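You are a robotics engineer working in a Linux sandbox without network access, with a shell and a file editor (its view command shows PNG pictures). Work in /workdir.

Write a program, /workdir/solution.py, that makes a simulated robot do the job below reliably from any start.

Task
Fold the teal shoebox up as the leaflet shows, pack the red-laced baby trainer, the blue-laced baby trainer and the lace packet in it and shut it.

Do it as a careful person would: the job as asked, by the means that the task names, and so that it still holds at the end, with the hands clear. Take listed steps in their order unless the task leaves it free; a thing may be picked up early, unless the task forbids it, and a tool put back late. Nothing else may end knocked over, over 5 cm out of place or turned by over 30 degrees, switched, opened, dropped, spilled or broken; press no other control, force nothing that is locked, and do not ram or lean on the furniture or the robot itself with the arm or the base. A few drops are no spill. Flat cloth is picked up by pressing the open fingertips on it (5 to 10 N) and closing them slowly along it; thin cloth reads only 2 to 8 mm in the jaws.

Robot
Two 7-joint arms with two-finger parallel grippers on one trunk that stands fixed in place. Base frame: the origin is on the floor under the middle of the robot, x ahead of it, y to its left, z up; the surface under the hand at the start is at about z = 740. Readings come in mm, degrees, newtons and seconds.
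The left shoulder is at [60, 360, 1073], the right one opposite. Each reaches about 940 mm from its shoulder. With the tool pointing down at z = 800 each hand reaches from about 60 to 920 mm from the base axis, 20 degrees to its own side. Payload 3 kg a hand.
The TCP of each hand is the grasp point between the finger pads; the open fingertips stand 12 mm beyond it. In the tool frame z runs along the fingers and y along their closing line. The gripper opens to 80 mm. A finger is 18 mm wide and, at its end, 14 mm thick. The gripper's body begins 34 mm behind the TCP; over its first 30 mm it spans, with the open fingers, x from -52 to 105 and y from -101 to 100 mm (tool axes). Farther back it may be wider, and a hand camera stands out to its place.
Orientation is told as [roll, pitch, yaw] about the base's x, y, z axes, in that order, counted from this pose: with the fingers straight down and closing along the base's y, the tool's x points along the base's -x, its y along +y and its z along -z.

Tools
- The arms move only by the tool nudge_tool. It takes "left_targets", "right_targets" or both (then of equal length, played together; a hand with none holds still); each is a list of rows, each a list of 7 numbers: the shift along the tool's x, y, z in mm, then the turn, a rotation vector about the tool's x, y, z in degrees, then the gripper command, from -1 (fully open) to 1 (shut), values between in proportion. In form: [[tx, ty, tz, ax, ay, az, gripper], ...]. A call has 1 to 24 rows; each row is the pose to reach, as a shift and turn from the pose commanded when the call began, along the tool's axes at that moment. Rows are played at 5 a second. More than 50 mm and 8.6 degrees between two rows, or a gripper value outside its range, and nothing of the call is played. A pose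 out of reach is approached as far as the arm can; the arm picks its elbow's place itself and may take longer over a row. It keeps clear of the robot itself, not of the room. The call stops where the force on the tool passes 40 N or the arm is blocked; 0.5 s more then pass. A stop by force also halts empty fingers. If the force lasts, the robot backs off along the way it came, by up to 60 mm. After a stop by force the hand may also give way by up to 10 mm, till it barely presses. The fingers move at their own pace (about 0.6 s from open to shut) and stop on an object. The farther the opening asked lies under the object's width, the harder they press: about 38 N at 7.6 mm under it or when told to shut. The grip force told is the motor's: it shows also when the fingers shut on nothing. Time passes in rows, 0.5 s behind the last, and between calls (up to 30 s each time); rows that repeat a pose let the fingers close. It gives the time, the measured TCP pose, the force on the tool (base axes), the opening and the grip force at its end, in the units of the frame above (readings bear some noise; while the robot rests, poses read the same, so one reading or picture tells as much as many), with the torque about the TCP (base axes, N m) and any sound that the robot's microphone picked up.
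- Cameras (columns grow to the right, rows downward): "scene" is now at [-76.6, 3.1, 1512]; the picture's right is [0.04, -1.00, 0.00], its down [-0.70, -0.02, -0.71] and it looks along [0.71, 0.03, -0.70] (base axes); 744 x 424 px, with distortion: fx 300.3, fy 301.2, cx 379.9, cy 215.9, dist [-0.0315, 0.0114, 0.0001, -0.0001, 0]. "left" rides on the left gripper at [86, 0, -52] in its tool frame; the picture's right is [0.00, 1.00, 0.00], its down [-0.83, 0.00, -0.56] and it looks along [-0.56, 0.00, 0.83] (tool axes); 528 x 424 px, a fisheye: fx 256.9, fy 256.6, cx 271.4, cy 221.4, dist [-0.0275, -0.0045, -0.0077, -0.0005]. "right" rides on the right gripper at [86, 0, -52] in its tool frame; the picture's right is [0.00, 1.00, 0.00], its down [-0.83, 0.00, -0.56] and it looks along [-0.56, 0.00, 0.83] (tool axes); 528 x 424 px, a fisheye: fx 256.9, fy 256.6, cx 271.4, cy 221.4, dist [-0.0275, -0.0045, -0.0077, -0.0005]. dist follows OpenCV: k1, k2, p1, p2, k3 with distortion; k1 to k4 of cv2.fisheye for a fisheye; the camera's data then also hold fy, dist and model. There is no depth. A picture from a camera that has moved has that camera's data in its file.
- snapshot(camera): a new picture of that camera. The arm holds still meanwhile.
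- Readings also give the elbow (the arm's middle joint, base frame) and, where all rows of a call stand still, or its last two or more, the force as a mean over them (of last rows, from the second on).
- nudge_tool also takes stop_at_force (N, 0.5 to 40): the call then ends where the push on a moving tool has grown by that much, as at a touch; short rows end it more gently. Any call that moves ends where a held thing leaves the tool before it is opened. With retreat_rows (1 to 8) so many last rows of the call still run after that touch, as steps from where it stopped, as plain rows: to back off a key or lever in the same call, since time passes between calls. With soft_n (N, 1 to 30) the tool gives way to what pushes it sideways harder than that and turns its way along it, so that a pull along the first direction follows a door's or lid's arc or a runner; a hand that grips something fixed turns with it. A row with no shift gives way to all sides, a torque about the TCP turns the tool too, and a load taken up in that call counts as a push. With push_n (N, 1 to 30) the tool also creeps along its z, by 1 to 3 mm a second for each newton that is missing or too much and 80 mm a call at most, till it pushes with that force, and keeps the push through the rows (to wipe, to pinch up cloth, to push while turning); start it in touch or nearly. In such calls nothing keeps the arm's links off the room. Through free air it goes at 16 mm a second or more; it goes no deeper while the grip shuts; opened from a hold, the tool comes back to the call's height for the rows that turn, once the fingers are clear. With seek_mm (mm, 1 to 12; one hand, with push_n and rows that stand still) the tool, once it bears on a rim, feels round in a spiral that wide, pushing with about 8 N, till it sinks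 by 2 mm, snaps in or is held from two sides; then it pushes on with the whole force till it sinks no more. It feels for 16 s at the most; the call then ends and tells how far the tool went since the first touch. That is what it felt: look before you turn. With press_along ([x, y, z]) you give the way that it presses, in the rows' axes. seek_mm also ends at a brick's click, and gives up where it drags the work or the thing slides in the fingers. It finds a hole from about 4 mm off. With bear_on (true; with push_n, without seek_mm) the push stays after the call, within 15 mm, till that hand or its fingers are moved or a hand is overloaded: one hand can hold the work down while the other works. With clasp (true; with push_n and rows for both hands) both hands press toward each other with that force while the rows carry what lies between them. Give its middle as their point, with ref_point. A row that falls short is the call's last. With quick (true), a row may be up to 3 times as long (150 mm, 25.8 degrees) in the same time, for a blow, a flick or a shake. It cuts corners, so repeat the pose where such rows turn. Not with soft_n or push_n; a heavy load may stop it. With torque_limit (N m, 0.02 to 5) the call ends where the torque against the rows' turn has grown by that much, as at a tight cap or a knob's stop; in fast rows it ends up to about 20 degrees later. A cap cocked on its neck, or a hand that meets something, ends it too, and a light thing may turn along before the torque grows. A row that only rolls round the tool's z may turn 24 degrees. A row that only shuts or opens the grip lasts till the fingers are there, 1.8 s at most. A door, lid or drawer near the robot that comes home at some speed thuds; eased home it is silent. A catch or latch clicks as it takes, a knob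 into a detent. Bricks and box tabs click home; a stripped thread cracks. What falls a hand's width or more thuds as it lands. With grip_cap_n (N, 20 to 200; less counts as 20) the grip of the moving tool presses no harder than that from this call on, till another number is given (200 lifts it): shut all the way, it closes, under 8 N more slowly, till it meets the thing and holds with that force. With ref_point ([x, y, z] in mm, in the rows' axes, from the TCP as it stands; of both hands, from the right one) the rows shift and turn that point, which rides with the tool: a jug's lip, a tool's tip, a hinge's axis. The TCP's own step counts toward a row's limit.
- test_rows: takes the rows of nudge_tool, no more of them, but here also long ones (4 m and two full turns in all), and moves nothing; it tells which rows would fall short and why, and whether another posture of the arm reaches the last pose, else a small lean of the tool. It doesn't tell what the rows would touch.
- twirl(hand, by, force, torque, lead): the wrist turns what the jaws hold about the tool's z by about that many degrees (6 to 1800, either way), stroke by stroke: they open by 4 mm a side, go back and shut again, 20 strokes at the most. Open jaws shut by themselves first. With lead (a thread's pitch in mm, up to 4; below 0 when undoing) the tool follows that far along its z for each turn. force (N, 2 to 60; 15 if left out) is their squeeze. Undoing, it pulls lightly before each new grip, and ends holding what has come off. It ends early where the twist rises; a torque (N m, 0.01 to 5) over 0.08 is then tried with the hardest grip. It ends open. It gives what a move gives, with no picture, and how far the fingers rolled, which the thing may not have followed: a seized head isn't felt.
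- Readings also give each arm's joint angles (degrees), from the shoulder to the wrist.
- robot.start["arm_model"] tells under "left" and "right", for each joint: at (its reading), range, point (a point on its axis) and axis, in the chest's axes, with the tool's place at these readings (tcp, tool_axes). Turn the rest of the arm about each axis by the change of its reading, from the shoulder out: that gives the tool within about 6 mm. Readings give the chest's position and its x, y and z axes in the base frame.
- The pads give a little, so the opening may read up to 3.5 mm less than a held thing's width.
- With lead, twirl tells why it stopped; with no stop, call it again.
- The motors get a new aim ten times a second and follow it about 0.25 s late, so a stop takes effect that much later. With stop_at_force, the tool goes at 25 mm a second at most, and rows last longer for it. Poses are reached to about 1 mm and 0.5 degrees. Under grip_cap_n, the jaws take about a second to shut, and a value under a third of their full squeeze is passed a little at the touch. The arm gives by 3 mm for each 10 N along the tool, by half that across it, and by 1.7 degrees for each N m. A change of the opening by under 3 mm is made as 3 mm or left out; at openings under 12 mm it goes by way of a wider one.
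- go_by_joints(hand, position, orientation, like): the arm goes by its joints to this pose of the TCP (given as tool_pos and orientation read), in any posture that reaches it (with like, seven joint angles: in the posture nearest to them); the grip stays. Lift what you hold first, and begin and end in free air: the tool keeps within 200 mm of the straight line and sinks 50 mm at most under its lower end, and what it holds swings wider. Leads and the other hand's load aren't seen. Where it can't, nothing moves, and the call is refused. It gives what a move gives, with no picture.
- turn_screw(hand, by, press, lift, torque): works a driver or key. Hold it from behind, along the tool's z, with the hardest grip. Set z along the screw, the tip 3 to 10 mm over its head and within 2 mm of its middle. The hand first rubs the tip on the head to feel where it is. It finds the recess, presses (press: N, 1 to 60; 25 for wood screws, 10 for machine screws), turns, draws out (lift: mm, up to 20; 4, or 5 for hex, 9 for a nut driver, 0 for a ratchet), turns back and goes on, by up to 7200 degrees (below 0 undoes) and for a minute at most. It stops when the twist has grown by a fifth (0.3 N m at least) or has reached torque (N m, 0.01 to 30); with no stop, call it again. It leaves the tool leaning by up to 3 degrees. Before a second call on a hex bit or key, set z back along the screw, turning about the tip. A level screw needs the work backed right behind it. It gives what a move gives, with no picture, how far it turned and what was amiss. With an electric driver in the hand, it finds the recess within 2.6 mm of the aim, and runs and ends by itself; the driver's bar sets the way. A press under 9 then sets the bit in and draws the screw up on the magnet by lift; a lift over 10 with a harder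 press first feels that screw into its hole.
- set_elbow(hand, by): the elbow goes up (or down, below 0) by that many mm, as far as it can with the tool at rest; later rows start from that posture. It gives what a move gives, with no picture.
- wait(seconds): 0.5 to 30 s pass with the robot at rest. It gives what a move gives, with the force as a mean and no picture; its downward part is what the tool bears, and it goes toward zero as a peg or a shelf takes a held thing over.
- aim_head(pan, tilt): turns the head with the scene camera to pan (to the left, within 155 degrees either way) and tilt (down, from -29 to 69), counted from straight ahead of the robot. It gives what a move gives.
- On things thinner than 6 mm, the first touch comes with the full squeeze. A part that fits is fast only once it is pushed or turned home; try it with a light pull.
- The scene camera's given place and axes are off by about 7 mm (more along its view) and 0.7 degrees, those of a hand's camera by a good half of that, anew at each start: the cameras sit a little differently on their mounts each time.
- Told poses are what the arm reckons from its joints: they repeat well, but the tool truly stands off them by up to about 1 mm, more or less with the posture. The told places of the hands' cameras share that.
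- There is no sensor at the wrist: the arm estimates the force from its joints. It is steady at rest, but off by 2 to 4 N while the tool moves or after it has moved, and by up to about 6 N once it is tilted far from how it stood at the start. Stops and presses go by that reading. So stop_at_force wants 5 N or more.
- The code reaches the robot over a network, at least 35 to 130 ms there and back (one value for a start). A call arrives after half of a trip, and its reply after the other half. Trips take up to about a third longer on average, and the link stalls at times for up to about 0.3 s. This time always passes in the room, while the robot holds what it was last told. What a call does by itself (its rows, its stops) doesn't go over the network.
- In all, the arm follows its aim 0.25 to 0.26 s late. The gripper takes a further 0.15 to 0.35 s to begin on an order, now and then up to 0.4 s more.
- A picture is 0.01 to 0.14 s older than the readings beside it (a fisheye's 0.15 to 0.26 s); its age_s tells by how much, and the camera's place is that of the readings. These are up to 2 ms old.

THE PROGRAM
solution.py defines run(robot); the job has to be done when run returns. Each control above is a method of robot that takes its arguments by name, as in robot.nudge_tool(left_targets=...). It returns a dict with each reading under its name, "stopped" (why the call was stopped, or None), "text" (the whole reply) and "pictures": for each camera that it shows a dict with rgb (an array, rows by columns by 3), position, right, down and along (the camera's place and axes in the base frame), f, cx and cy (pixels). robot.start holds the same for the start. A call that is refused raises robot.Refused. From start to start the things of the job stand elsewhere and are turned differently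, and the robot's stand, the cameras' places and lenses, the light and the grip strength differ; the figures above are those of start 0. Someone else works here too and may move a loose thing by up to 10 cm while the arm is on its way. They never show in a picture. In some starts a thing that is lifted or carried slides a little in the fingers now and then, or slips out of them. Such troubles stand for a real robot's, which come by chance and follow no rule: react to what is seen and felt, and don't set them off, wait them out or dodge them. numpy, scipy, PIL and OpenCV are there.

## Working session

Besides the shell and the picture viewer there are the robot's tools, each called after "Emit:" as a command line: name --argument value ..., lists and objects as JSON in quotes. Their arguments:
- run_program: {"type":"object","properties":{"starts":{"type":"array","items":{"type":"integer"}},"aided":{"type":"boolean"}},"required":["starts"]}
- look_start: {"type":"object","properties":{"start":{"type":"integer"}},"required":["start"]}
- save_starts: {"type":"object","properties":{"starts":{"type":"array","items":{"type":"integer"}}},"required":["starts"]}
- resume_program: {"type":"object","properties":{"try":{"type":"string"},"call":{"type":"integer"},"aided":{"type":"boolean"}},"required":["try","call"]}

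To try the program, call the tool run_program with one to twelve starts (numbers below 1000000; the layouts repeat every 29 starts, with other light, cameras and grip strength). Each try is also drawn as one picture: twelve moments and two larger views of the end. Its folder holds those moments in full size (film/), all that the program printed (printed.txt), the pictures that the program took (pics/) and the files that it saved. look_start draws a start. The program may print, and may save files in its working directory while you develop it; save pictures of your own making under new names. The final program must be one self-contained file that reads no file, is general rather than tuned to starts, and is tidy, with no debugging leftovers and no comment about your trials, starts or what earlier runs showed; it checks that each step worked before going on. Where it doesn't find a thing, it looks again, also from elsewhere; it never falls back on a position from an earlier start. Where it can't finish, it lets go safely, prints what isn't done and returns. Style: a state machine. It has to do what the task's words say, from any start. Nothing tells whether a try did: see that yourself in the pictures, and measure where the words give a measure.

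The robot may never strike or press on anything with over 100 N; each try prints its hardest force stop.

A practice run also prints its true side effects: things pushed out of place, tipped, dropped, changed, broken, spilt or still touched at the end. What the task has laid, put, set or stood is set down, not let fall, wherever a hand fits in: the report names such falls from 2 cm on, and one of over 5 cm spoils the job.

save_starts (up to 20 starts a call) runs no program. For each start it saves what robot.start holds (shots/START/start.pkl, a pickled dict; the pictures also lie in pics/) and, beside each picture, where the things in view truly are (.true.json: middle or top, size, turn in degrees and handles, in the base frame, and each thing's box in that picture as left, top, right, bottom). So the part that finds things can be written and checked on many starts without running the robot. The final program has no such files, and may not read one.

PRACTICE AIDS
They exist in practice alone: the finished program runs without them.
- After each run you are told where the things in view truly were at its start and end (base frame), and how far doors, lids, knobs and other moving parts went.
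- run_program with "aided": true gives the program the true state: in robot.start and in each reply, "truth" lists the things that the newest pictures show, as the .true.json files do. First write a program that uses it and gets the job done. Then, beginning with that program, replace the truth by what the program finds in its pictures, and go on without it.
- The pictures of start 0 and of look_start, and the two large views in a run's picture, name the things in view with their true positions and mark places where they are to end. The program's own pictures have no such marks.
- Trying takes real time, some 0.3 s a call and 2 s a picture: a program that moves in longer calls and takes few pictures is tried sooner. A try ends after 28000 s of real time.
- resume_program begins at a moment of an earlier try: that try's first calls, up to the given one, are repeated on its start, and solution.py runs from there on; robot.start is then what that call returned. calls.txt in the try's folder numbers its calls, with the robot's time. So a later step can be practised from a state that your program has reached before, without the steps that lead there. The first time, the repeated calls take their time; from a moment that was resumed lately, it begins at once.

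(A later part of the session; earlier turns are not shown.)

```bash
cd /workdir; cat src/50_job.py
```

```text
SIDE = {"left": "L", "right": "R"}
GRIP = -20          # the goods are taken this far behind their middle


class Job:
    """The states of the job. Each acts on the box as last seen, and ends with a look that checks its work."""

    def __init__(self, robot):
        self.arms = Arms(robot)
        self.eyes = Eyes(robot, self.arms)
        self.moves = Moves(self.arms)
        self.box = None
        self.goods = []         # those that lie on the board
        self.places = {}        # where across the box the packed ones lie
        self.aims = {}          # the creases being worked on, and the angles they are to have

    def look(self, at=None, hands=HANDS):
        """Find the box, expected `at` a place, with the creases being worked on folded or not."""
        at = at or self.box
        before = Box(at.origin, at.yaw, {**dict.fromkeys(self.aims, 0), **self.box.folds})
        self.box = self.eyes.box(*([before.changed(**self.aims)] if self.aims else []), before, hands=hands)

    def check(self, slack=25):
        """Look whether the creases being worked on are folded."""
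        self.look()
        for name, angle in self.aims.items():
            if self.box.folds[name] < angle - slack:
                raise Trouble(f"the crease '{name}' is not folded far enough")
        self.aims = {}

    def angle(self, crease):
        return self.box.folds.get(crease, 0)

    def spots(self, aheads, asides):
        """Places for the box with its front to the robot, the preferred ones first."""
        edge = self.eyes.edge
        return [Frame(edge((ahead, aside, 0)), edge.yaw - 90) for aside in asides for ahead in aheads]

    @staticmethod
    def room(place, low, high, goods):
        """How far the goods are from the rectangle `low` to `high` of that place; below zero if they are in it."""
        points = place.local(np.vstack([good.points() for good in goods] or [np.full((1, 3), 1e4)]))[:, :2]
        beyond = np.maximum(np.array(low) - points, points - high)
        return (np.linalg.norm(np.maximum(beyond, 0), axis=1) + np.minimum(beyond.max(1), 0)).min()

    def roomy(self, places, low, high, clear, goods=None):
        """The first place whose rectangle is `clear` mm off the goods, else the roomiest."""
        return max(places, key=lambda place: min(clear, self.room(place, low, high, goods or self.goods)))

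    def at(self, goal, near, straight):
        return np.linalg.norm(self.box.origin - goal.origin) < near and abs(wrap(self.box.yaw - goal.yaw)) < straight

    def bring(self, goal, near=18, straight=5):
        """Carry the box by its front wall, unless it stands there already."""
        if not self.at(goal, near, straight):
            if not -125 < wrap(self.box.yaw) < 25:
                raise Trouble("the box's front wall is out of reach")
            self.moves.carry(self.box, goal)
            self.look(goal)
            if not self.at(goal, near, straight):
                raise Trouble("the box has not come along")

    def drag(self, goal_for, near, straight):
        """Drag the flat blank stroke by stroke, with a look after each."""
        for _ in range(25):
            goal = goal_for(self.box)
            if np.linalg.norm(goal(HUB) - self.box(HUB)) < near and abs(wrap(goal.yaw - self.box.yaw)) < straight:
                return
            self.moves.stroke(self.box, goal, self.eyes.edge)
            views = [self.eyes.view(hand) for hand in HANDS]
            self.box = self.eyes.best([self.box.centred(views)], views)
        raise Trouble("the blank does not follow the fingertips")

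    def over_edge(self):
        """The place where the blank's left side juts over the table's edge, so that a finger gets under it."""
        return Frame(self.eyes.edge((32, -30, 0)), self.eyes.edge.yaw)

    def survey(self):
        self.box = self.eyes.survey()
        self.goods = self.eyes.goods()
        self.look()

    def front_wall(self):
        goal = self.over_edge()
        if self.angle("front") > 40:
            return self.check()
        if abs(wrap(self.box.yaw - goal.yaw)) > 12:
            hub = self.roomy(self.spots((135, 120, 105), (0, -25, 25, -50, 50)), (0, 0), (0, 0), 245).origin

            def about(yaw):
                return Frame(hub - turn(UP, yaw) @ HUB, yaw)

            self.drag(lambda now: about(now.yaw), 25, 180)
            self.drag(lambda now: about(goal.yaw), 40, 8)
        self.drag(lambda now: goal, 3.5, 1.2)
        self.look()
        if not self.at(goal, 8, 2.5):
            raise Trouble("the blank is not at the table's edge")
        self.aims = dict(front=65)
        self.moves.fold_front(self.box)
        self.check()

    def back_wall(self):
        self.bring(self.over_edge(), 7, 2.5)
        self.aims = dict(back=84, lid=2, tuck=8, Lbe=-12, Rbe=-12)
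        self.moves.fold_back(self.box)
        self.check()

    def ears(self, hand):
        self.bring(self.roomy(self.spots((105, 90), (100, 75, 50, 25)), (-205, -130), (205, 120), 10))
        self.aims = {"front": 60, "back": 65, SIDE[hand] + "fe": 88, SIDE[hand] + "be": 86}
        self.moves.fold_ears(hand, self.box)
        self.check()

    def side_wall(self, hand):
        asides = (100, 75, 50) if hand == "right" else (-40, -20)
        places = self.spots((105, 90), asides)
        if self.at(places[0], 55, 5) and hand == "right":
            places.insert(0, self.box)
        self.bring(self.roomy(places, (-250, -62), (250 if hand == "right" else 100, 62), 10))
        self.moves.pinch_front(OTHER[hand], self.box)
        if self.angle("back") < 86 and hand == "right":
            self.moves.right_back_wall(hand, self.box)
        if self.angle(SIDE[hand] + "out") < 70:
            self.arms.clicks = 0
        self.aims = {"front": 90, "back": 89, **{SIDE[hand] + name: 90 for name in ("fe", "be", "out", "top", "in")}}
        self.moves.roll_side(hand, self.box)
        self.moves.lock_side(hand, self.box)
        if self.angle("lid") > 6:
            self.moves.right_lid(hand, self.box)
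            self.box = self.box.changed(lid=1)
        self.moves.leave_front(OTHER[hand], self.box)
        self.check()

    def outside(self, good):
        return np.any(abs(self.box.local(good.origin)[:2]) > (85, 56))

    def find(self, name):
        """The thing of that name on the board, looked for from several sides."""
        for lookout in ((290, 150, -90), (140, 80, -90), (330, 260, -90), (200, 200, 60)):
            self.goods = [good for good in self.eyes.goods(*lookout) if self.outside(good)]
            for wanted in aliases(name):
                for good in self.goods:
                    if good.name == wanted:
                        return Good(name, good.origin, good.yaw, good.roll)
        raise Trouble(f"the {name} is not to be seen")

    def passable(self, goal):
        """Whether the folded box can slide there without pushing one of the goods."""
        rooms = [self.room(Frame(origin, goal.yaw), (-87, -58), (87, 58), self.goods)
                 for origin in np.linspace(self.box.origin, goal.origin, 12)]
        return min(rooms) > min(rooms[0], 8) - 2

    def make_room(self, good):
        """Slide the box so that the hand, turned any way over the thing, clears the upright lid."""
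        ahead, aside, _ = self.eyes.edge.local(self.box.origin)
        places = [self.box] * int(65 < ahead < 150 and abs(aside) < 170 and abs(wrap(self.box.yaw + 90)) < 10)
        places += filter(self.passable, self.spots((105, 80, 130), (0, 35, -35, 70, -70, 100, -100, 150, -150)))
        goal = self.roomy(places or [self.box], (-127, -40), (127, 60), 105, [good])
        if goal is not self.box:
            self.moves.slide("left" if self.box.local(goal.origin)[0] < 0 else "right", self.box, goal)
            self.look(goal)

    def over(self, hand, good, height):
        """Waypoints that turn the hand over the thing, its camera on the side of the grip, or as near so as it can."""
        ends = (0, 180) if good.name == PACKET else (0,)
        for askew in (0, 8, -8, 16, -16, 24, -24):
            for end in sorted(ends, key=lambda end: abs(wrap(good.yaw + end + 90))):
                turned = Good(good.name, good.origin, good.yaw + end, good.roll)
                ways = self.arms.turning(hand, turned.way((0, GRIP, height), attitude(askew - 90), 60, 30))
                if ways:
                    return turned, ways
        raise Trouble(f"the {good.name} is out of reach")

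    def take(self, hand, good):
        """Come down on the thing in steps, looking anew at each, and grip it."""
        arms, heights = self.arms, [265, 120, 62]
        for _ in range(8):
            good, ways = self.over(hand, good, heights[0])
            arms.go(hand, *ways, Way())
            seen = good if heights[0] == 265 else self.eyes.again(hand, good)
            if seen is None:
                raise Trouble(f"the {good.name} is no longer where it was")
            steady = np.linalg.norm(seen.origin - good.origin) < 12
            good = Good(good.name, seen.origin, seen.yaw, seen.roll)
            if steady and len(heights) == 1:
                break
            if not steady:
                arms.go(hand, Way(np.array([*arms.aim[hand][0][:2], BOARD + 120]), step=25))
                if np.linalg.norm(np.maximum(abs(self.box.local(good.origin)[:2] - (0, 10)) - (127, 50), 0)) < 125:
                    raise Trouble(f"the {good.name} has come too near the box")
            heights = heights[1:] if steady else [120, 62]
        else:
            raise Trouble(f"the {good.name} does not stay in its place")
        height = 21 if good.name == PACKET or good.roll else 28.5
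        good, ways = self.over(hand, good, 62)
        grip = Way(ways[-1].position - (62 - height) * UP, ways[-1].axes, step=5)
        if arms.go(hand, *ways, grip, stop_at_force=9):
            raise Trouble(f"the fingers have met the {good.name} too early")
        arms.go(hand, Way(gap=0), grip_cap_n=20)
        if not 12 < arms.gap(hand) < 46:
            raise Trouble(f"the {good.name} is not between the fingers")
        arms.laden = hand
        return Load(self.eyes, hand, good, good.way((0, GRIP, height), DOWN))

    def stage(self, hand):
        """A free spot on the board beside the box."""
        side = self.box.side(hand)
        places = [Frame(side((u, v, 0)), side.yaw) for u in (265, 320) for v in (-10, 60, 130)]
        return self.roomy(places, (-48, -60), (48, 60), 8)

    def release(self, hand, gap):
        self.arms.laden = None
        self.arms.go(hand, Way(gap=gap), Way(), Way(), grip_cap_n=200)

    def put_in(self, load):
        """Carry the thing, low over the board and round the lid, into the box."""
        arms, box, hand, name = self.arms, self.box, load.hand, load.good.name
        side, carried = box.side(hand), arms.aim[hand][0][2] - BOARD + 24
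        free = -np.sign(self.places[RED]) if name == BLUE else side.mirror
        opening = max(load.good.width + 7, arms.gap(hand) + 8)
        across = AISLE if name == PACKET else free * (54 - opening / 2)
        arms.go(hand, arms.shift(hand, 24 * UP, 8))
        if side.local(arms.aim[hand][0])[1] > 130:
            arms.go(hand, Way(side((265, 130, carried)), step=25))
        route = arms.turning(hand, side.way((265, -30, carried), DOWN, 0, 25))
        if not route:
            raise Trouble(f"the {name} cannot be turned toward the box")
        arms.go(hand, *route, Way())
        over = 70 - load.corners()[:, 2].min()
        arms.go(hand, side.way((170, GRIP - 2, over), DOWN, 0, 20), box.way((across, GRIP - 2, over), DOWN, 0, 20))
        corners = load.corners()
        along, sole = 2.5 - (corners[:, 1].min() + corners[:, 1].max()) / 2, corners[:, 2].min()
        if not arms.go(hand, box.way((across, along, over - 5), DOWN, 0, 4), box.way((across, along, 49 - sole), DOWN, 0, 4),
                       Way(), stop_at_force=8):
            load.corners()
        bottom = box.way((across, along, max(28, CARD - sole - 1)), DOWN, 0, 4)
        for _ in range(2):
            arms.go(hand, bottom, stop_at_force=7)
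            if arms.position(hand)[2] < bottom.position[2] + 6:
                break
        else:
            raise Trouble(f"the {name} does not go down into the box")
        self.release(hand, opening)
        arms.go(hand, box.way((across, along, 110), DOWN, step=14), side.way(BESIDE, DOWN, step=40))

    def lift_out(self, name, ends):
        """Take a thing that lies on the box or askew in it by its front part, and set it down on the board."""
        arms, (front, back) = self.arms, ends
        hand = "left" if front[0] < 0 else "right"
        side, point = self.box.side(hand), np.array([front[0], front[1] + 8, max(28, front[2] + 4)])
        axes = attitude(np.clip(wrap(np.degrees(np.arctan2(back[1] - front[1], back[0] - front[0])) - 90, 180), -30, 30) - 90)
        self.moves.stand_aside(OTHER[hand], self.box)
        arms.go(hand, side.way((200, -40, 265), DOWN, 44, 40), side.way((200, -40, 140), DOWN, 44, 40),
                self.box.way((*point[:2], 140), axes, 44, 30), self.box.way(point + 35 * UP, axes, 44, 20))
        arms.go(hand, self.box.way(point, axes, 44, 4), stop_at_force=10)
        arms.go(hand, Way(gap=0), grip_cap_n=20)
        arms.laden = hand
        self.let_go()
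        self.look()

    def packed(self, name):
        """Whether the last look showed the thing lying in its place: a trainer along a side, the packet between them."""
        ends = self.eyes.at_box(name, self.box)
        if ends is None:
            return False
        across, _, height = ends.T
        self.places[name] = across.mean()
        if name == PACKET:
            return max(abs(across - AISLE)) < 22 and max(height) < 32
        apart = name == RED or abs(self.places[BLUE] - self.places[RED]) > 55
        return apart and min(across * np.sign(across[0])) > 22 and np.ptp(across) < 22 and max(height) < 42

    def pack(self, name):
        if self.packed(name):
            return
        ends = self.eyes.at_box(name, self.box)
        if ends is not None:
            self.lift_out(name, ends)
        good = self.find(name)
        self.make_room(good)
        hand = "left" if self.box.local(good.origin)[0] < 0 else "right"
        self.moves.stand_aside(OTHER[hand], self.box)
        self.goods = [other for other in self.goods if np.linalg.norm(other.origin - good.origin) > 1]
        self.put_in(self.take(hand, good))
        self.look()
        if not self.packed(name):
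            raise Trouble(f"the {name} does not lie in its place")

    def spread(self):
        self.moves.stand_aside("left", self.box)
        self.moves.spread_trainers("right", self.box, (self.places[RED] + self.places[BLUE]) / 2)
        self.look()
        if not (self.packed(RED) and self.packed(BLUE)) or abs(self.places[RED] - self.places[BLUE]) < 80:
            raise Trouble("the trainers have not made room")

    def wings(self):
        """One hand holds the lid while the other folds a wing. The left one ends holding the lid by its wing."""
        moves, goal = self.moves, self.spots((105,), (0,))[0]
        if not self.at(goal, 45, 8):
            moves.slide("right", self.box, goal)
            self.look(goal)
        self.aims = dict(Lwing=100, Rwing=92)
        moves.stand_aside("left", self.box)
        moves.pinch_tuck("right", self.box)
        moves.fold_wing("left", self.box)
        moves.leave_tuck("right")
        moves.fold_wing("right", self.box)
        moves.leave_wing("right", self.box)
        self.box, self.aims = self.box.changed(Lwing=170, Rwing=92), {}
        self.look(hands=("right",))

    def glance(self, **folds):
        """Follow a small slide of the box with the left camera, from where it is."""
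        seen = self.box.changed(**folds).fitted([self.eyes.view("left")])
        if self.at(seen, 16, 8):
            self.box = Box(seen.origin, seen.yaw, self.box.folds)

    def lid(self):
        moves = self.moves
        if self.angle("lid") > 84:
            return
        if self.angle("lid") > 15:
            raise Trouble("the lid has sprung back with its tuck outside")
        if self.arms.gap("left") > 30:
            moves.fold_wing("left", self.box)
        self.box, self.aims = self.box.changed(Lwing=93), dict(lid=89, tuck=90)
        moves.fold_tuck("right", self.box)
        moves.leave_wing("left", self.box)
        self.glance(lid=1, tuck=100, Lwing=103)
        moves.steady("left", self.box)
        moves.lower_lid("right", self.box)
        moves.leave_wall("left", self.box)
        moves.press_lid("right", self.box)
        self.check(slack=5)

    def let_go(self):
        """Set down what a hand still holds, and take both hands out of the way."""
        arms, hand = self.arms, self.arms.laden
        arms.resync()
        arms.laden = None
        if hand and arms.gap(hand) > 8:
            across, along, height = self.box.local(arms.position(hand))
            if abs(across) < 200 and along < 70:
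                height = max(120, height + 25)
                arms.go(hand, Way(np.array([*arms.position(hand)[:2], BOARD + height]), step=12),
                        self.box.side(hand).way((200, GRIP - 5, height), DOWN, step=25),
                        self.stage(hand).way((0, GRIP, 85), DOWN, step=20))
            arms.go(hand, Way(np.array([*arms.aim[hand][0][:2], BOARD + 19]), step=5), stop_at_force=12)
            self.release(hand, 64)
        self.moves.withdraw()


STATES = [
    ("find the blank", Job.survey),
    ("raise the front wall", Job.front_wall),
    ("raise the back wall", Job.back_wall),
    ("fold the left ears in", lambda job: job.ears("left")),
    ("fold the right ears in", lambda job: job.ears("right")),
    ("roll and lock the right wall", lambda job: job.side_wall("right")),
    ("roll and lock the left wall", lambda job: job.side_wall("left")),
    ("pack the red-laced trainer", lambda job: job.pack(RED)),
    ("pack the blue-laced trainer", lambda job: job.pack(BLUE)),
    ("make room between the trainers", Job.spread),
    ("pack the lace packet", lambda job: job.pack(PACKET)),
    ("fold the wings in", Job.wings),
    ("shut the lid", Job.lid),
]
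```

```bash
cd /workdir; cat src/40_moves.py src/60_run.py
```

```text
DRAG_SPOTS = [(176, 0), (-176, 0), (40, -84), (-40, -84), (30, 248), (-30, 248),
              (101, 175), (-101, 175), (108, -80), (-108, -80)]
BESIDE = (240, -40, 200)
AISLE = 3.0         # the packet lies so far to the right, as the left wing, held longer, leans in more


class Moves:
    """The hands' moves on the box. Points are given in its frame, mirrored for the left hand where they use side()."""

    def __init__(self, arms):
        self.arms = arms

    def press(self, hand, box, point, axes, posture, gap=0.0):
        """Hold the card down with the fingertips."""
        arms, point = self.arms, np.array([*point, CARD])
        arms.swing(hand, box.touch(point + 110 * UP, axes, -UP, gap, 40), posture)
        arms.go(hand, box.touch(point + 6 * UP, axes, -UP, gap, 22), box.touch(point - 3 * UP, axes, -UP, gap, 4))
        self.bear(hand, 25)

    def bear(self, hand, force):
        """Sink the hand, which is about in touch, till it bears down with that force."""
        arms = self.arms
        for _ in range(4):
            lacking = force - arms.force(hand)[2]
            if abs(lacking) < 3:
                return
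            arms.go(hand, arms.shift(hand, -UP * np.clip(lacking / 4.5, -3, 3.5)))

    def let_go(self, hand, box, away):
        arms = self.arms
        arms.go(hand, arms.shift(hand, 12 * UP), arms.shift(hand, box.axes @ away, 35))

    def stand_aside(self, hand, *places):
        """Take the raised hand out to its own side of those places."""
        outward = 1 if hand == "left" else -1
        x, y, _ = self.arms.aim[hand][0]
        y = outward * max(outward * y, *(outward * place.origin[1] + 250 for place in places))
        self.arms.go(hand, Way(np.array([x, y, BOARD + 265])))

    def stroke(self, box, goal, edge):
        """One drag of the flat blank toward `goal`, with a fingertip of each hand pressed on it."""
        arms = self.arms
        spots = [box((u, v, 0)) for u, v in DRAG_SPOTS]
        twist, travel = wrap(goal.yaw - box.yaw), goal(HUB) - box(HUB)

        def slide(point, share):
            """The blank follows the fingertips by about 72 %."""
            arm = point - box(HUB)
            return (turn(UP, twist * share) @ arm - arm + travel * share) / 0.72

        share = min(1.0, 65 / max(np.linalg.norm(slide(point, 0.1)) * 10 for point in spots))
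        spots = [p for p in spots if min(edge.local(p + k * slide(p, share))[0] for k in (0, 0.9)) > 15]
        ends = {"left": max(spots, key=lambda p: p[1]), "right": min(spots, key=lambda p: p[1])}
        drags = {hand: slide(point, share) for hand, point in ends.items()}
        facing = {"left": attitude(145, -35, 4), "right": attitude(215, 35, 4)}
        starts = {hand: ends[hand] - 0.15 * drags[hand] + CARD * UP - facing[hand] @ foremost(facing[hand], -UP)
                  for hand in HANDS}
        rows = np.ceil(max(map(np.linalg.norm, drags.values())) / 7)
        try:
            arms.move({hand: [Way(starts[hand] + 70 * UP, facing[hand], 0), Way(starts[hand] + 6 * UP, step=20),
                              Way(starts[hand] - 2.5 * UP, step=3)] for hand in HANDS})
            arms.move({hand: [arms.shift(hand, drags[hand], np.linalg.norm(drags[hand]) / rows + 0.01), Way()]
                       for hand in HANDS})
        except Trouble as trouble:
            print(f"A stroke ends early: {trouble}.")
        arms.move({hand: [arms.shift(hand, 12 * UP, 4), arms.shift(hand, 210 * UP, 45, 80), Way()] for hand in HANDS})
        arms.resync()

    def fold_front(self, box):
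        """Hook the front wall's end, which juts over the table's edge, and bend the wall well past upright."""
        arms = self.arms
        hook, push = attitude(-90, -90, 30), attitude(-90, -90, 25)
        under = (0, 0.7, 0.7)
        arms.swing("right", box.touch((-80, -130, 70), hook, under), (25, 0, 0, 158, 82, 24, -136))
        self.press("left", box, (25, 20), attitude(70, 70, 24), (-20, 45, 55, 128, -30, 22, -60))

        def along(angle):
            point, normal = spot({"front": angle}, "front", -66, -100)
            return box.touch(point, blend(hook, push, (angle - 50) / 40), normal)

        lift = [box.touch(spot({"front": angle}, "front", -80, -113)[0] + (0, 7, -12), hook, under, step=6)
                for angle in range(0, 61, 10)]
        arms.go("right", box.touch((-80, -130, 10), hook, under, step=25), box.touch((-80, -130, -17), hook, under),
                box.touch((-80, -106, -17), hook, under, step=5), *lift, *map(along, (*range(70, 121, 10), 125)))
        arms.go("right", *map(along, range(115, 59, -10)), box.touch((-66, -115, 40), push, (0, 1, 0)),
                box.way((0, -170, 150), push, step=30))
        self.let_go("left", box, (40, 150, 150))

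    def fold_back(self, box):
        """Hook the tuck's jutting corner, swing the lid over and bend the back wall till it stays upright."""
        arms = self.arms

        def at(u, v, w, lean, step=10.0):
            return box.touch((u, v, w), attitude(90, 90, lean), (0, -0.7, 0.7), step=step)

        def along(angle):
            point, normal = spot({"back": angle}, "back", np.interp(angle, (95, 130), (50, 20)), 102)
            return box.touch(point, attitude(90, 90, np.interp(angle, (95, 120), (42, 25))), normal)

        arms.swing("left", at(-73, 295, 70, 30, 40), (11, -3, 0, 163, 67, 30, -139))
        self.press("right", box, (186, 0), attitude(0, 0, 20), (7, 49, 27, 80, -11, 72, -146), gap=60)
        arms.go("left", at(-73, 292, 10, 30, 25), at(-73, 292, -17, 30), at(-73, 266, -17, 30, 5), at(-73, 263, 15, 35, 6),
                at(-68, 250, 45, 52))
        arms.go("left", at(-35, 243, 62, 50), at(0, 235, 76, 55), at(55, 212, 98, 65), at(55, 182, 108, 69),
                at(55, 146, 112, 70), at(55, 100, 90, 63), at(55, 72, 66, 52), along(95),
                *map(along, (*range(105, 146, 10), 152)))
        for _ in range(6):
            above = arms.position("left")[2] - along(160).position[2]
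            if above < 0.7 or arms.force("left")[2] > 28:
                break
            arms.go("left", arms.shift("left", -UP * min(3, 1.5 * above)))
        arms.go("left", *map(along, range(150, 89, -10)), at(50, 95, 52, 45), at(50, 160, 130, 30, 30),
                at(50, 230, 220, 10, 40))
        self.let_go("right", box, (30, -120, 200))

    @staticmethod
    def holding(box, hand, lift=0.0, gap=0.0, step=8.0, out=0.0, roll=0.0):
        """The pose in which that hand pinches the front wall near its own end; `roll` tips the box over that end."""
        tip, pivot = turn((0, 1, 0), roll), np.array([85.5, 0, 0])
        point = pivot + tip @ (np.array([55, -56 - out, 43 + lift]) - pivot)
        return box.side(hand).way(point, tip @ attitude(0, 0, 26), gap, step)

    def pinch_front(self, hand, box):
        arms = self.arms
        posture = (30, 30, 0, 120, 15, 48, -160) if box.yaw > -45 else (35, 10, -8, 143, 62, 30, -100)
        arms.swing(hand, self.holding(box, hand, 200, 60, 40, 60), posture)
        arms.go(hand, self.holding(box, hand, 90, 60, 35, 55), self.holding(box, hand, 40, 60, 25, 16), grip_cap_n=200)
        if arms.go(hand, self.holding(box, hand, 20, 60, 5, 14), stop_at_force=10):
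            raise Trouble("a finger has come down on the front wall")
        arms.go(hand, self.holding(box, hand, -4, 60, 10, 14), self.holding(box, hand, 0, 14, 3, 1), self.holding(box, hand),
                Way(), Way())
        if not 0.6 < arms.gap(hand) < 6:
            raise Trouble("the front wall is not between the fingers")

    def leave_front(self, hand, box):
        self.arms.go(hand, self.holding(box, hand, 0, 56, 8, 10), Way(), self.holding(box, hand, 40, 56, 15, 16),
                     box.side(hand).way((200, -90, 190), attitude(0), 56, 40))

    def carry(self, box, goal):
        """Slide the box by its front wall."""
        travel, twist = goal.origin - box.origin, wrap(goal.yaw - box.yaw)
        self.stand_aside("left", box, goal)
        self.pinch_front("right", box)
        self.arms.go("right", *(self.holding(Frame(box.origin + travel * min(1, 2 * share), box.yaw + twist * share),
                                             "right", step=14) for share in np.linspace(0, 1, 13)[1:]))
        self.leave_front("right", goal)

    def slide(self, hand, box, goal):
        """Slide the folded box by the top of a side wall, over what is packed in it."""
        def at(frame, w, gap, step):
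            return frame.side(hand).way((83, -20, w), DOWN, gap, step)

        self.stand_aside(OTHER[hand], box, goal)
        self.arms.go(hand, box.side(hand).way((200, -40, 265), DOWN, step=40), box.side(hand).way((200, -40, 110), DOWN, 30, 40),
                     at(box, 85, 30, 25), at(box, 53, 30, 10), at(box, 53, 0, 10), Way(), Way(), grip_cap_n=200)
        self.arms.go(hand, at(goal, 53, 0, 10), Way(), Way(gap=30), Way(), at(goal, 85, 30, 12),
                     goal.side(hand).way(BESIDE, DOWN, step=40))

    def fold_ears(self, hand, box):
        """Sweep the back ear round with one finger; sweep the front ear round and squeeze it on its wall."""
        arms, side, holder = self.arms, box.side(hand), OTHER[hand]

        def tip(u, v, w, camera, lean, gap, step=8.0, toward=0):
            return side.way((u, v, w), attitude(camera, toward, lean), gap, step, (0, -gap / 2, TIP))

        arms.swing(hand, tip(200, 88, 110, 0, 32, 80, toward=-18), (-5, 15, 12, 135, 58, 40, -125))
        self.press(holder, box.side(holder), (184, 0), attitude(0, 0, 6), (0, 20, 25, 128, -10, 30, -65), gap=60)
        arms.go(hand, tip(175, 88, 36, 0, 32, 80, 25, -18), tip(128, 86, 30, 0, 32, 80, 10, -18),
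                tip(129, 70, 15, 0, 29, 80), tip(127, 46, 14, 0, 29, 80), tip(117, 30, 15, -10, 29, 60))
        arms.go(hand, tip(105, 21, 17, -40, 26, 50), tip(92, 19, 20, -70, 18, 50), tip(74, 20, 22, -85, 8, 50),
                tip(56, 29, 21, -90, 0, 50), tip(49, 46, 21, -90, 0, 50))
        arms.go(hand, tip(46, 26, 22, -90, 0, 50), tip(42, 6, 26, -90, 0, 50), tip(45, -20, 85, -90, 0, 50, 20),
                tip(120, -80, 90, -40, 15, 70, 30), tip(134, -115, 75, 0, 30, 70, 30), tip(132, -112, 18, 0, 30, 70, 20),
                tip(126, -56, 18, 0, 30, 70))
        arms.go(hand, tip(114, -38, 18, 0, 30, 70), tip(96, -28, 22, 0, 25, 70), tip(77, -26, 26, 0, 18, 55),
                tip(60, -31, 27, 0, 12, 45))
        arms.go(hand, tip(56, -42, 26, 0, 12, 28, 4), tip(55, -52, 24, 0, 12, 14, 4), tip(55, -56, 24, 0, 12, 6, 3), Way())
        arms.go(hand, tip(54, -45, 24, 0, 12, 50), Way(), tip(50, -45, 85, 0, 12, 50, 15), tip(200, -40, 170, 0, 20, 50, 40))
        self.let_go(holder, box.side(holder), (40, -30, 170))

    def right_back_wall(self, hand, box):
        """Stand the back wall up by pushing the lid's wing from behind."""
        arms, side = self.arms, box.side(hand)

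        def tip(u, v, w, step=10.0):
            return side.way((u, v, w), attitude(0, 0, 33), 0, step, (0, 0, TIP))

        arms.swing(hand, tip(200, 160, 130), (-5, 15, 12, 135, 58, 40, -125))
        arms.go(hand, tip(112, 150, 108, 20), tip(112, 110, 115), tip(112, 52, 116))
        arms.go(hand, tip(112, 115, 116), tip(200, 115, 130, 25))

    def right_lid(self, hand, box):
        """Bend a lid that leans over the box backward, so that it comes to rest upright."""
        side = box.side(hand)

        def tip(u, v, w, step):
            return side.way((u, v, w), attitude(0, 0, 45), 0, step, (0, 0, TIP))

        self.arms.swing(hand, tip(220, -20, 190, 40), (-5, 15, 12, 135, 58, 40, -125))
        self.arms.go(hand, tip(120, -20, 176, 30), tip(60, -15, 176, 20), tip(60, 69, 174, 10), Way(), Way(),
                     tip(60, 0, 176, 12), tip(220, -20, 190, 30))

    def roll_side(self, hand, box):
        """With the box tipped by the other hand, hook the side flap, raise it and roll it over the ears."""
        arms, side, holder = self.arms, box.side(hand), OTHER[hand]

        def lower(u, w, step=8.0):
            return side.way((u, 0, w), attitude(-90, 0, 35), 80, step, (0, -40, TIP))

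        def upper(u, w, step=8.0):
            return side.way((u, 0, w), attitude(-90, 0, 25), 48, step, (0, 24 + FINGER, TIP))

        def over(outer, inner, lean, gap, step=8.0):
            point, normal = spot({"Rout": outer, "Rtop": inner / 2, "Rin": inner / 2}, "Rin", 185.7, 0)
            return side.touch(point, attitude(-90, 0, lean), normal, gap, step, 1)

        arms.swing(hand, lower(270, 130), (-20, 12, 38, 143, 48, 34, -42))
        arms.go(holder, self.holding(box, holder, roll=10, step=2))
        arms.go(hand, lower(228, 50, 25), lower(222, 23), lower(190, 23))
        arms.move({holder: [self.holding(box, holder, step=1)], hand: [lower(184, 27, 1.5)]})
        arms.go(hand, lower(172, 48), lower(155, 66), lower(120, 88), lower(79, 90), lower(52, 78))
        arms.go(hand, lower(79, 92, 15), lower(120, 92, 15), lower(160, 92, 15), lower(185, 125, 20),
                upper(185, 130, 25), upper(175, 75, 20))
        arms.go(hand, upper(135, 82), over(60, 38, 25, 48), over(75, 50, 25, 48), over(90, 70, 25, 48))
        arms.go(hand, over(91, 90, 25, 48), over(91, 110, 22, 46), over(90, 125, 17, 40, 3), over(90, 140, 12, 32, 3))

    def lock_side(self, hand, box):
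        """Close the jaws to the double wall's thickness, so that its tabs meet their slots, and press it home with the palm."""
        arms, side = self.arms, box.side(hand)
        arms.go(hand, side.way((76, 0, 36), attitude(-90, 0, 8), 26, 2), side.way((76, 0, 30), attitude(-90, 0, 6), 26, 2),
                Way(), side.way((80, 0, 29), attitude(-90, 0, 3), 18, 5), grip_cap_n=200)
        for gap, hardest in ((7.5, 16), (7, 16), (8, 16), (7.5, 27), (6.5, 22), (8.5, 22), (7, 27)):
            arms.go(hand, side.way((83, 0, 29), DOWN, 14, 4), Way(gap=gap), Way(), Way())
            for _ in range(3):
                if arms.gap(hand) > 10:
                    arms.go(hand, arms.shift(hand, 2 * UP, gap=0), Way(), Way())
            try:
                arms.go(hand, side.way((83, 0, 25), DOWN, step=1.5))
                for force in range(6, hardest + 1, 5):
                    if arms.clicks < 2:
                        self.bear(hand, force)
            except Trouble as trouble:
                print(f"A push on the wall ends early: {trouble}.")
            arms.go(hand, side.way((83, 0, 25), DOWN, step=4), Way(gap=16), Way())
            if arms.clicks >= 2:
                arms.go(hand, side.way((83, 0, 90), DOWN, 24, 15), side.way(BESIDE, attitude(-60), step=40))
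                return
        raise Trouble("the tabs have not clicked")

    def spread_trainers(self, hand, box, between):
        """Make room for the packet by opening the jaws between the trainers."""
        arms, side = self.arms, box.side(hand)
        arms.go(hand, side.way((200, -40, 265), DOWN, 0, 40), side.way((200, -40, 110), DOWN, 0, 40),
                box.way((between, -12, 110), DOWN, 0, 30), box.way((between, -12, 55), DOWN, 0, 15), grip_cap_n=200)
        if arms.go(hand, box.way((between, -12, 31), DOWN, 0, 4), stop_at_force=10):
            raise Trouble("there is no room between the trainers")
        arms.go(hand, box.way((AISLE, -12, 31), DOWN, 0, 4), *(Way(gap=gap) for gap in range(7, 36, 4)), Way(), Way(),
                Way(gap=22), Way())
        arms.go(hand, box.way((AISLE, -12, 110), DOWN, step=14), side.way(BESIDE, DOWN, step=40))

    def pinch_tuck(self, hand, box):
        arms, side, axes = self.arms, box.side(hand), attitude(0, 0, 12)
        top = spot(box.folds, "tuck", 0, 264)[0]
        arms.swing(hand, side.way((15, top[1], 270), axes, 70), (25, 5, -5, 135, 10, 45, -60))
        arms.go(hand, side.way(top, axes, 70, 15), side.way((0, 56, 208), axes, 0, 3), Way(), Way(), Way(), grip_cap_n=200)
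        if not 0.6 < arms.gap(hand) < 6:
            raise Trouble("the tuck is not between the fingers")

    def leave_tuck(self, hand):
        arms = self.arms
        arms.go(hand, Way(gap=70), Way(), arms.shift(hand, 60 * UP, 20))

    def fold_wing(self, hand, box):
        """Sweep the wing round with one finger and squeeze it flat on the lid. The hand keeps its hold."""
        arms, side, axes = self.arms, box.side(hand), attitude(0, 0, 70)

        def along(angle, gap=80):
            point, normal = spot({"back": 90, "Rwing": angle}, "Rwing", 78.5 + np.interp(angle, (90, 150), (38, 34)), 165)
            return side.touch(point, axes, normal, gap, 10, 1)

        arms.go(hand, side.way((240, 90, 265), attitude(0), step=40))
        arms.swing(hand, side.way((210, 130, 150), axes, 80), (-20, 35, 35, 120, 70, 70, -120))
        arms.go(hand, side.way((125, 130, 112), axes, 80, 25), *map(along, range(0, 151, 15)))
        arms.go(hand, along(158, 50), side.way((58, 58, 112), axes, 22, 5), side.way((56, 55, 112), axes, 0, 3),
                Way(), Way(), Way(), grip_cap_n=200)
        if not 3 < arms.gap(hand) < 12:
            raise Trouble("the wing is not folded")

    def leave_wing(self, hand, box):
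        side, axes = box.side(hand), attitude(0, 0, 70)
        self.arms.go(hand, Way(gap=80), side.way((58, 40, 112), axes, step=8), side.way((75, 30, 118), axes, step=8),
                     side.way((130, 30, 135), axes, step=15), side.way((230, 30, 200), attitude(0, 0, 35), step=35))

    @staticmethod
    def on_wall(hand, box, u, w, step):
        """The pose of a nearly level hand, its camera up, with the fingertips' lower edge at (u, w)."""
        return box.side(hand).way((u, -22, w), attitude(180, 0, 80), 30, step, (-9, 0, TIP))

    def steady(self, hand, box):
        """Hold the box still by the top of a side wall, clear of the lid and its wing."""
        self.arms.swing(hand, self.on_wall(hand, box, 200, 170, 30), (-23, 40, 32, 129, 85, 59, 13))
        self.arms.go(hand, *(self.on_wall(hand, box, *at) for at in ((120, 85, 25), (83, 64, 12), (83, 56, 3))))
        self.bear(hand, 12)

    def leave_wall(self, hand, box):
        self.arms.go(hand, *(self.on_wall(hand, box, *at) for at in ((83, 62, 3), (120, 85, 12), (200, 200, 30))))

    def fold_tuck(self, hand, box):
        """Sweep the tuck forward with the front finger and take the lid's ridge between the jaws."""
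        arms, side, axes = self.arms, box.side(hand), attitude(0)

        def along(angle, gap=80):
            point, normal = spot({"back": 90, "tuck": angle}, "tuck", 10, 262.5)
            return side.touch(point, axes, normal, gap, 10, 1)

        arms.swing(hand, side.way((40, 135, 270), axes, 80), (25, 5, -5, 135, 10, 45, -60))
        arms.go(hand, side.way((10, 130, 218), axes, 80, 25), *map(along, (*range(0, 91, 15), 100)),
                *(along(100, gap) for gap in (70, 60, 50, 40)), Way())

    @staticmethod
    def astride(hand, box, lid, tilt=0.0, step=4.0):
        """The pose with a fingertip on the lid and one on the tuck. From 33 degrees on, the rear one keeps its spot."""
        first, gap = min(lid, 33), 40
        hinge, ridge = (spot({"back": 91, "lid": first}, "lid", 10, v)[0] for v in (113, 222.5))
        behind, ahead = np.tan(np.radians(first)), np.tan(np.radians(67 - first))
        depth = gap / (behind + ahead)
        tip = hinge + turn((1, 0, 0), lid - first) @ (ridge - hinge + (0, depth * behind + 1, 0.5 - depth))
        return box.side(hand).way(tip, attitude(0, -90, tilt), gap, step, (0, -gap / 2, TIP))

    def lower_lid(self, hand, box):
        """Carry the lid down by its ridge, the hand turning with it, till the tuck's edge is inside the front wall."""
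        arms = self.arms
        arms.go(hand, *(self.astride(hand, box, lid) for lid in (2, 8, 15, 22, 28, 33)),
                *(self.astride(hand, box, lid, lid - 33) for lid in (39, 45, 51, 57)))
        if arms.go(hand, self.astride(hand, box, 64, 31), self.astride(hand, box, 69, 21), stop_at_force=9):
            raise Trouble("the tuck does not go in")

    def press_lid(self, hand, box):
        arms = self.arms
        arms.go(hand, self.astride(hand, box, 73, 10), *(self.astride(hand, box, lid) for lid in (78, 84)),
                self.astride(hand, box, 89, step=2))
        self.bear(hand, 12)
        arms.go(hand, arms.shift(hand, 15 * UP), arms.shift(hand, 130 * UP, 25), box.side(hand).way(BESIDE, attitude(0), 80, 35))

    def withdraw(self):
        """Draw the hands back along their fingers and raise them; one that pinches the card goes last."""
        arms = self.arms
        arms.resync()
        for hand in sorted(HANDS, key=lambda hand: 0.6 < arms.gap(hand) < 6):
            if arms.position(hand)[2] < BOARD + 250:
                gap = 70 if 0.6 < arms.gap(hand) < 20 else arms.gap(hand)
                arms.go(hand, Way(gap=gap), Way(), Way(), arms.shift(hand, -70 * arms.axes(hand)[:, 2], 12))
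                x, y, z = arms.aim[hand][0]
                outward = 60 if hand == "left" else -60
                arms.go(hand, Way(np.array([x, y + outward / 2, max(z, BOARD + 130)]), step=20),
                        Way(np.array([max(x, 420), y + outward, BOARD + 265]), step=30))
ATTEMPTS = 5


def run(robot):
    job = Job(robot)
    state = failures = 0
    while state < len(STATES) and failures < ATTEMPTS:
        name, act = STATES[state]
        try:
            if failures:
                job.let_go()
                if job.box:
                    job.look()
            act(job)
            state, failures = state + 1, 0
        except (Trouble, robot.Refused) as trouble:
            print(f"Trying to {name}: {trouble}.")
            failures += 1
    if state == len(STATES):
        print("The box is folded, packed and shut.")
        return
    try:
        job.let_go()
    except (Trouble, robot.Refused) as trouble:
        print(f"Letting go: {trouble}.")
    print("Not done: " + "; ".join(name for name, _ in STATES[state:]) + ".")
```

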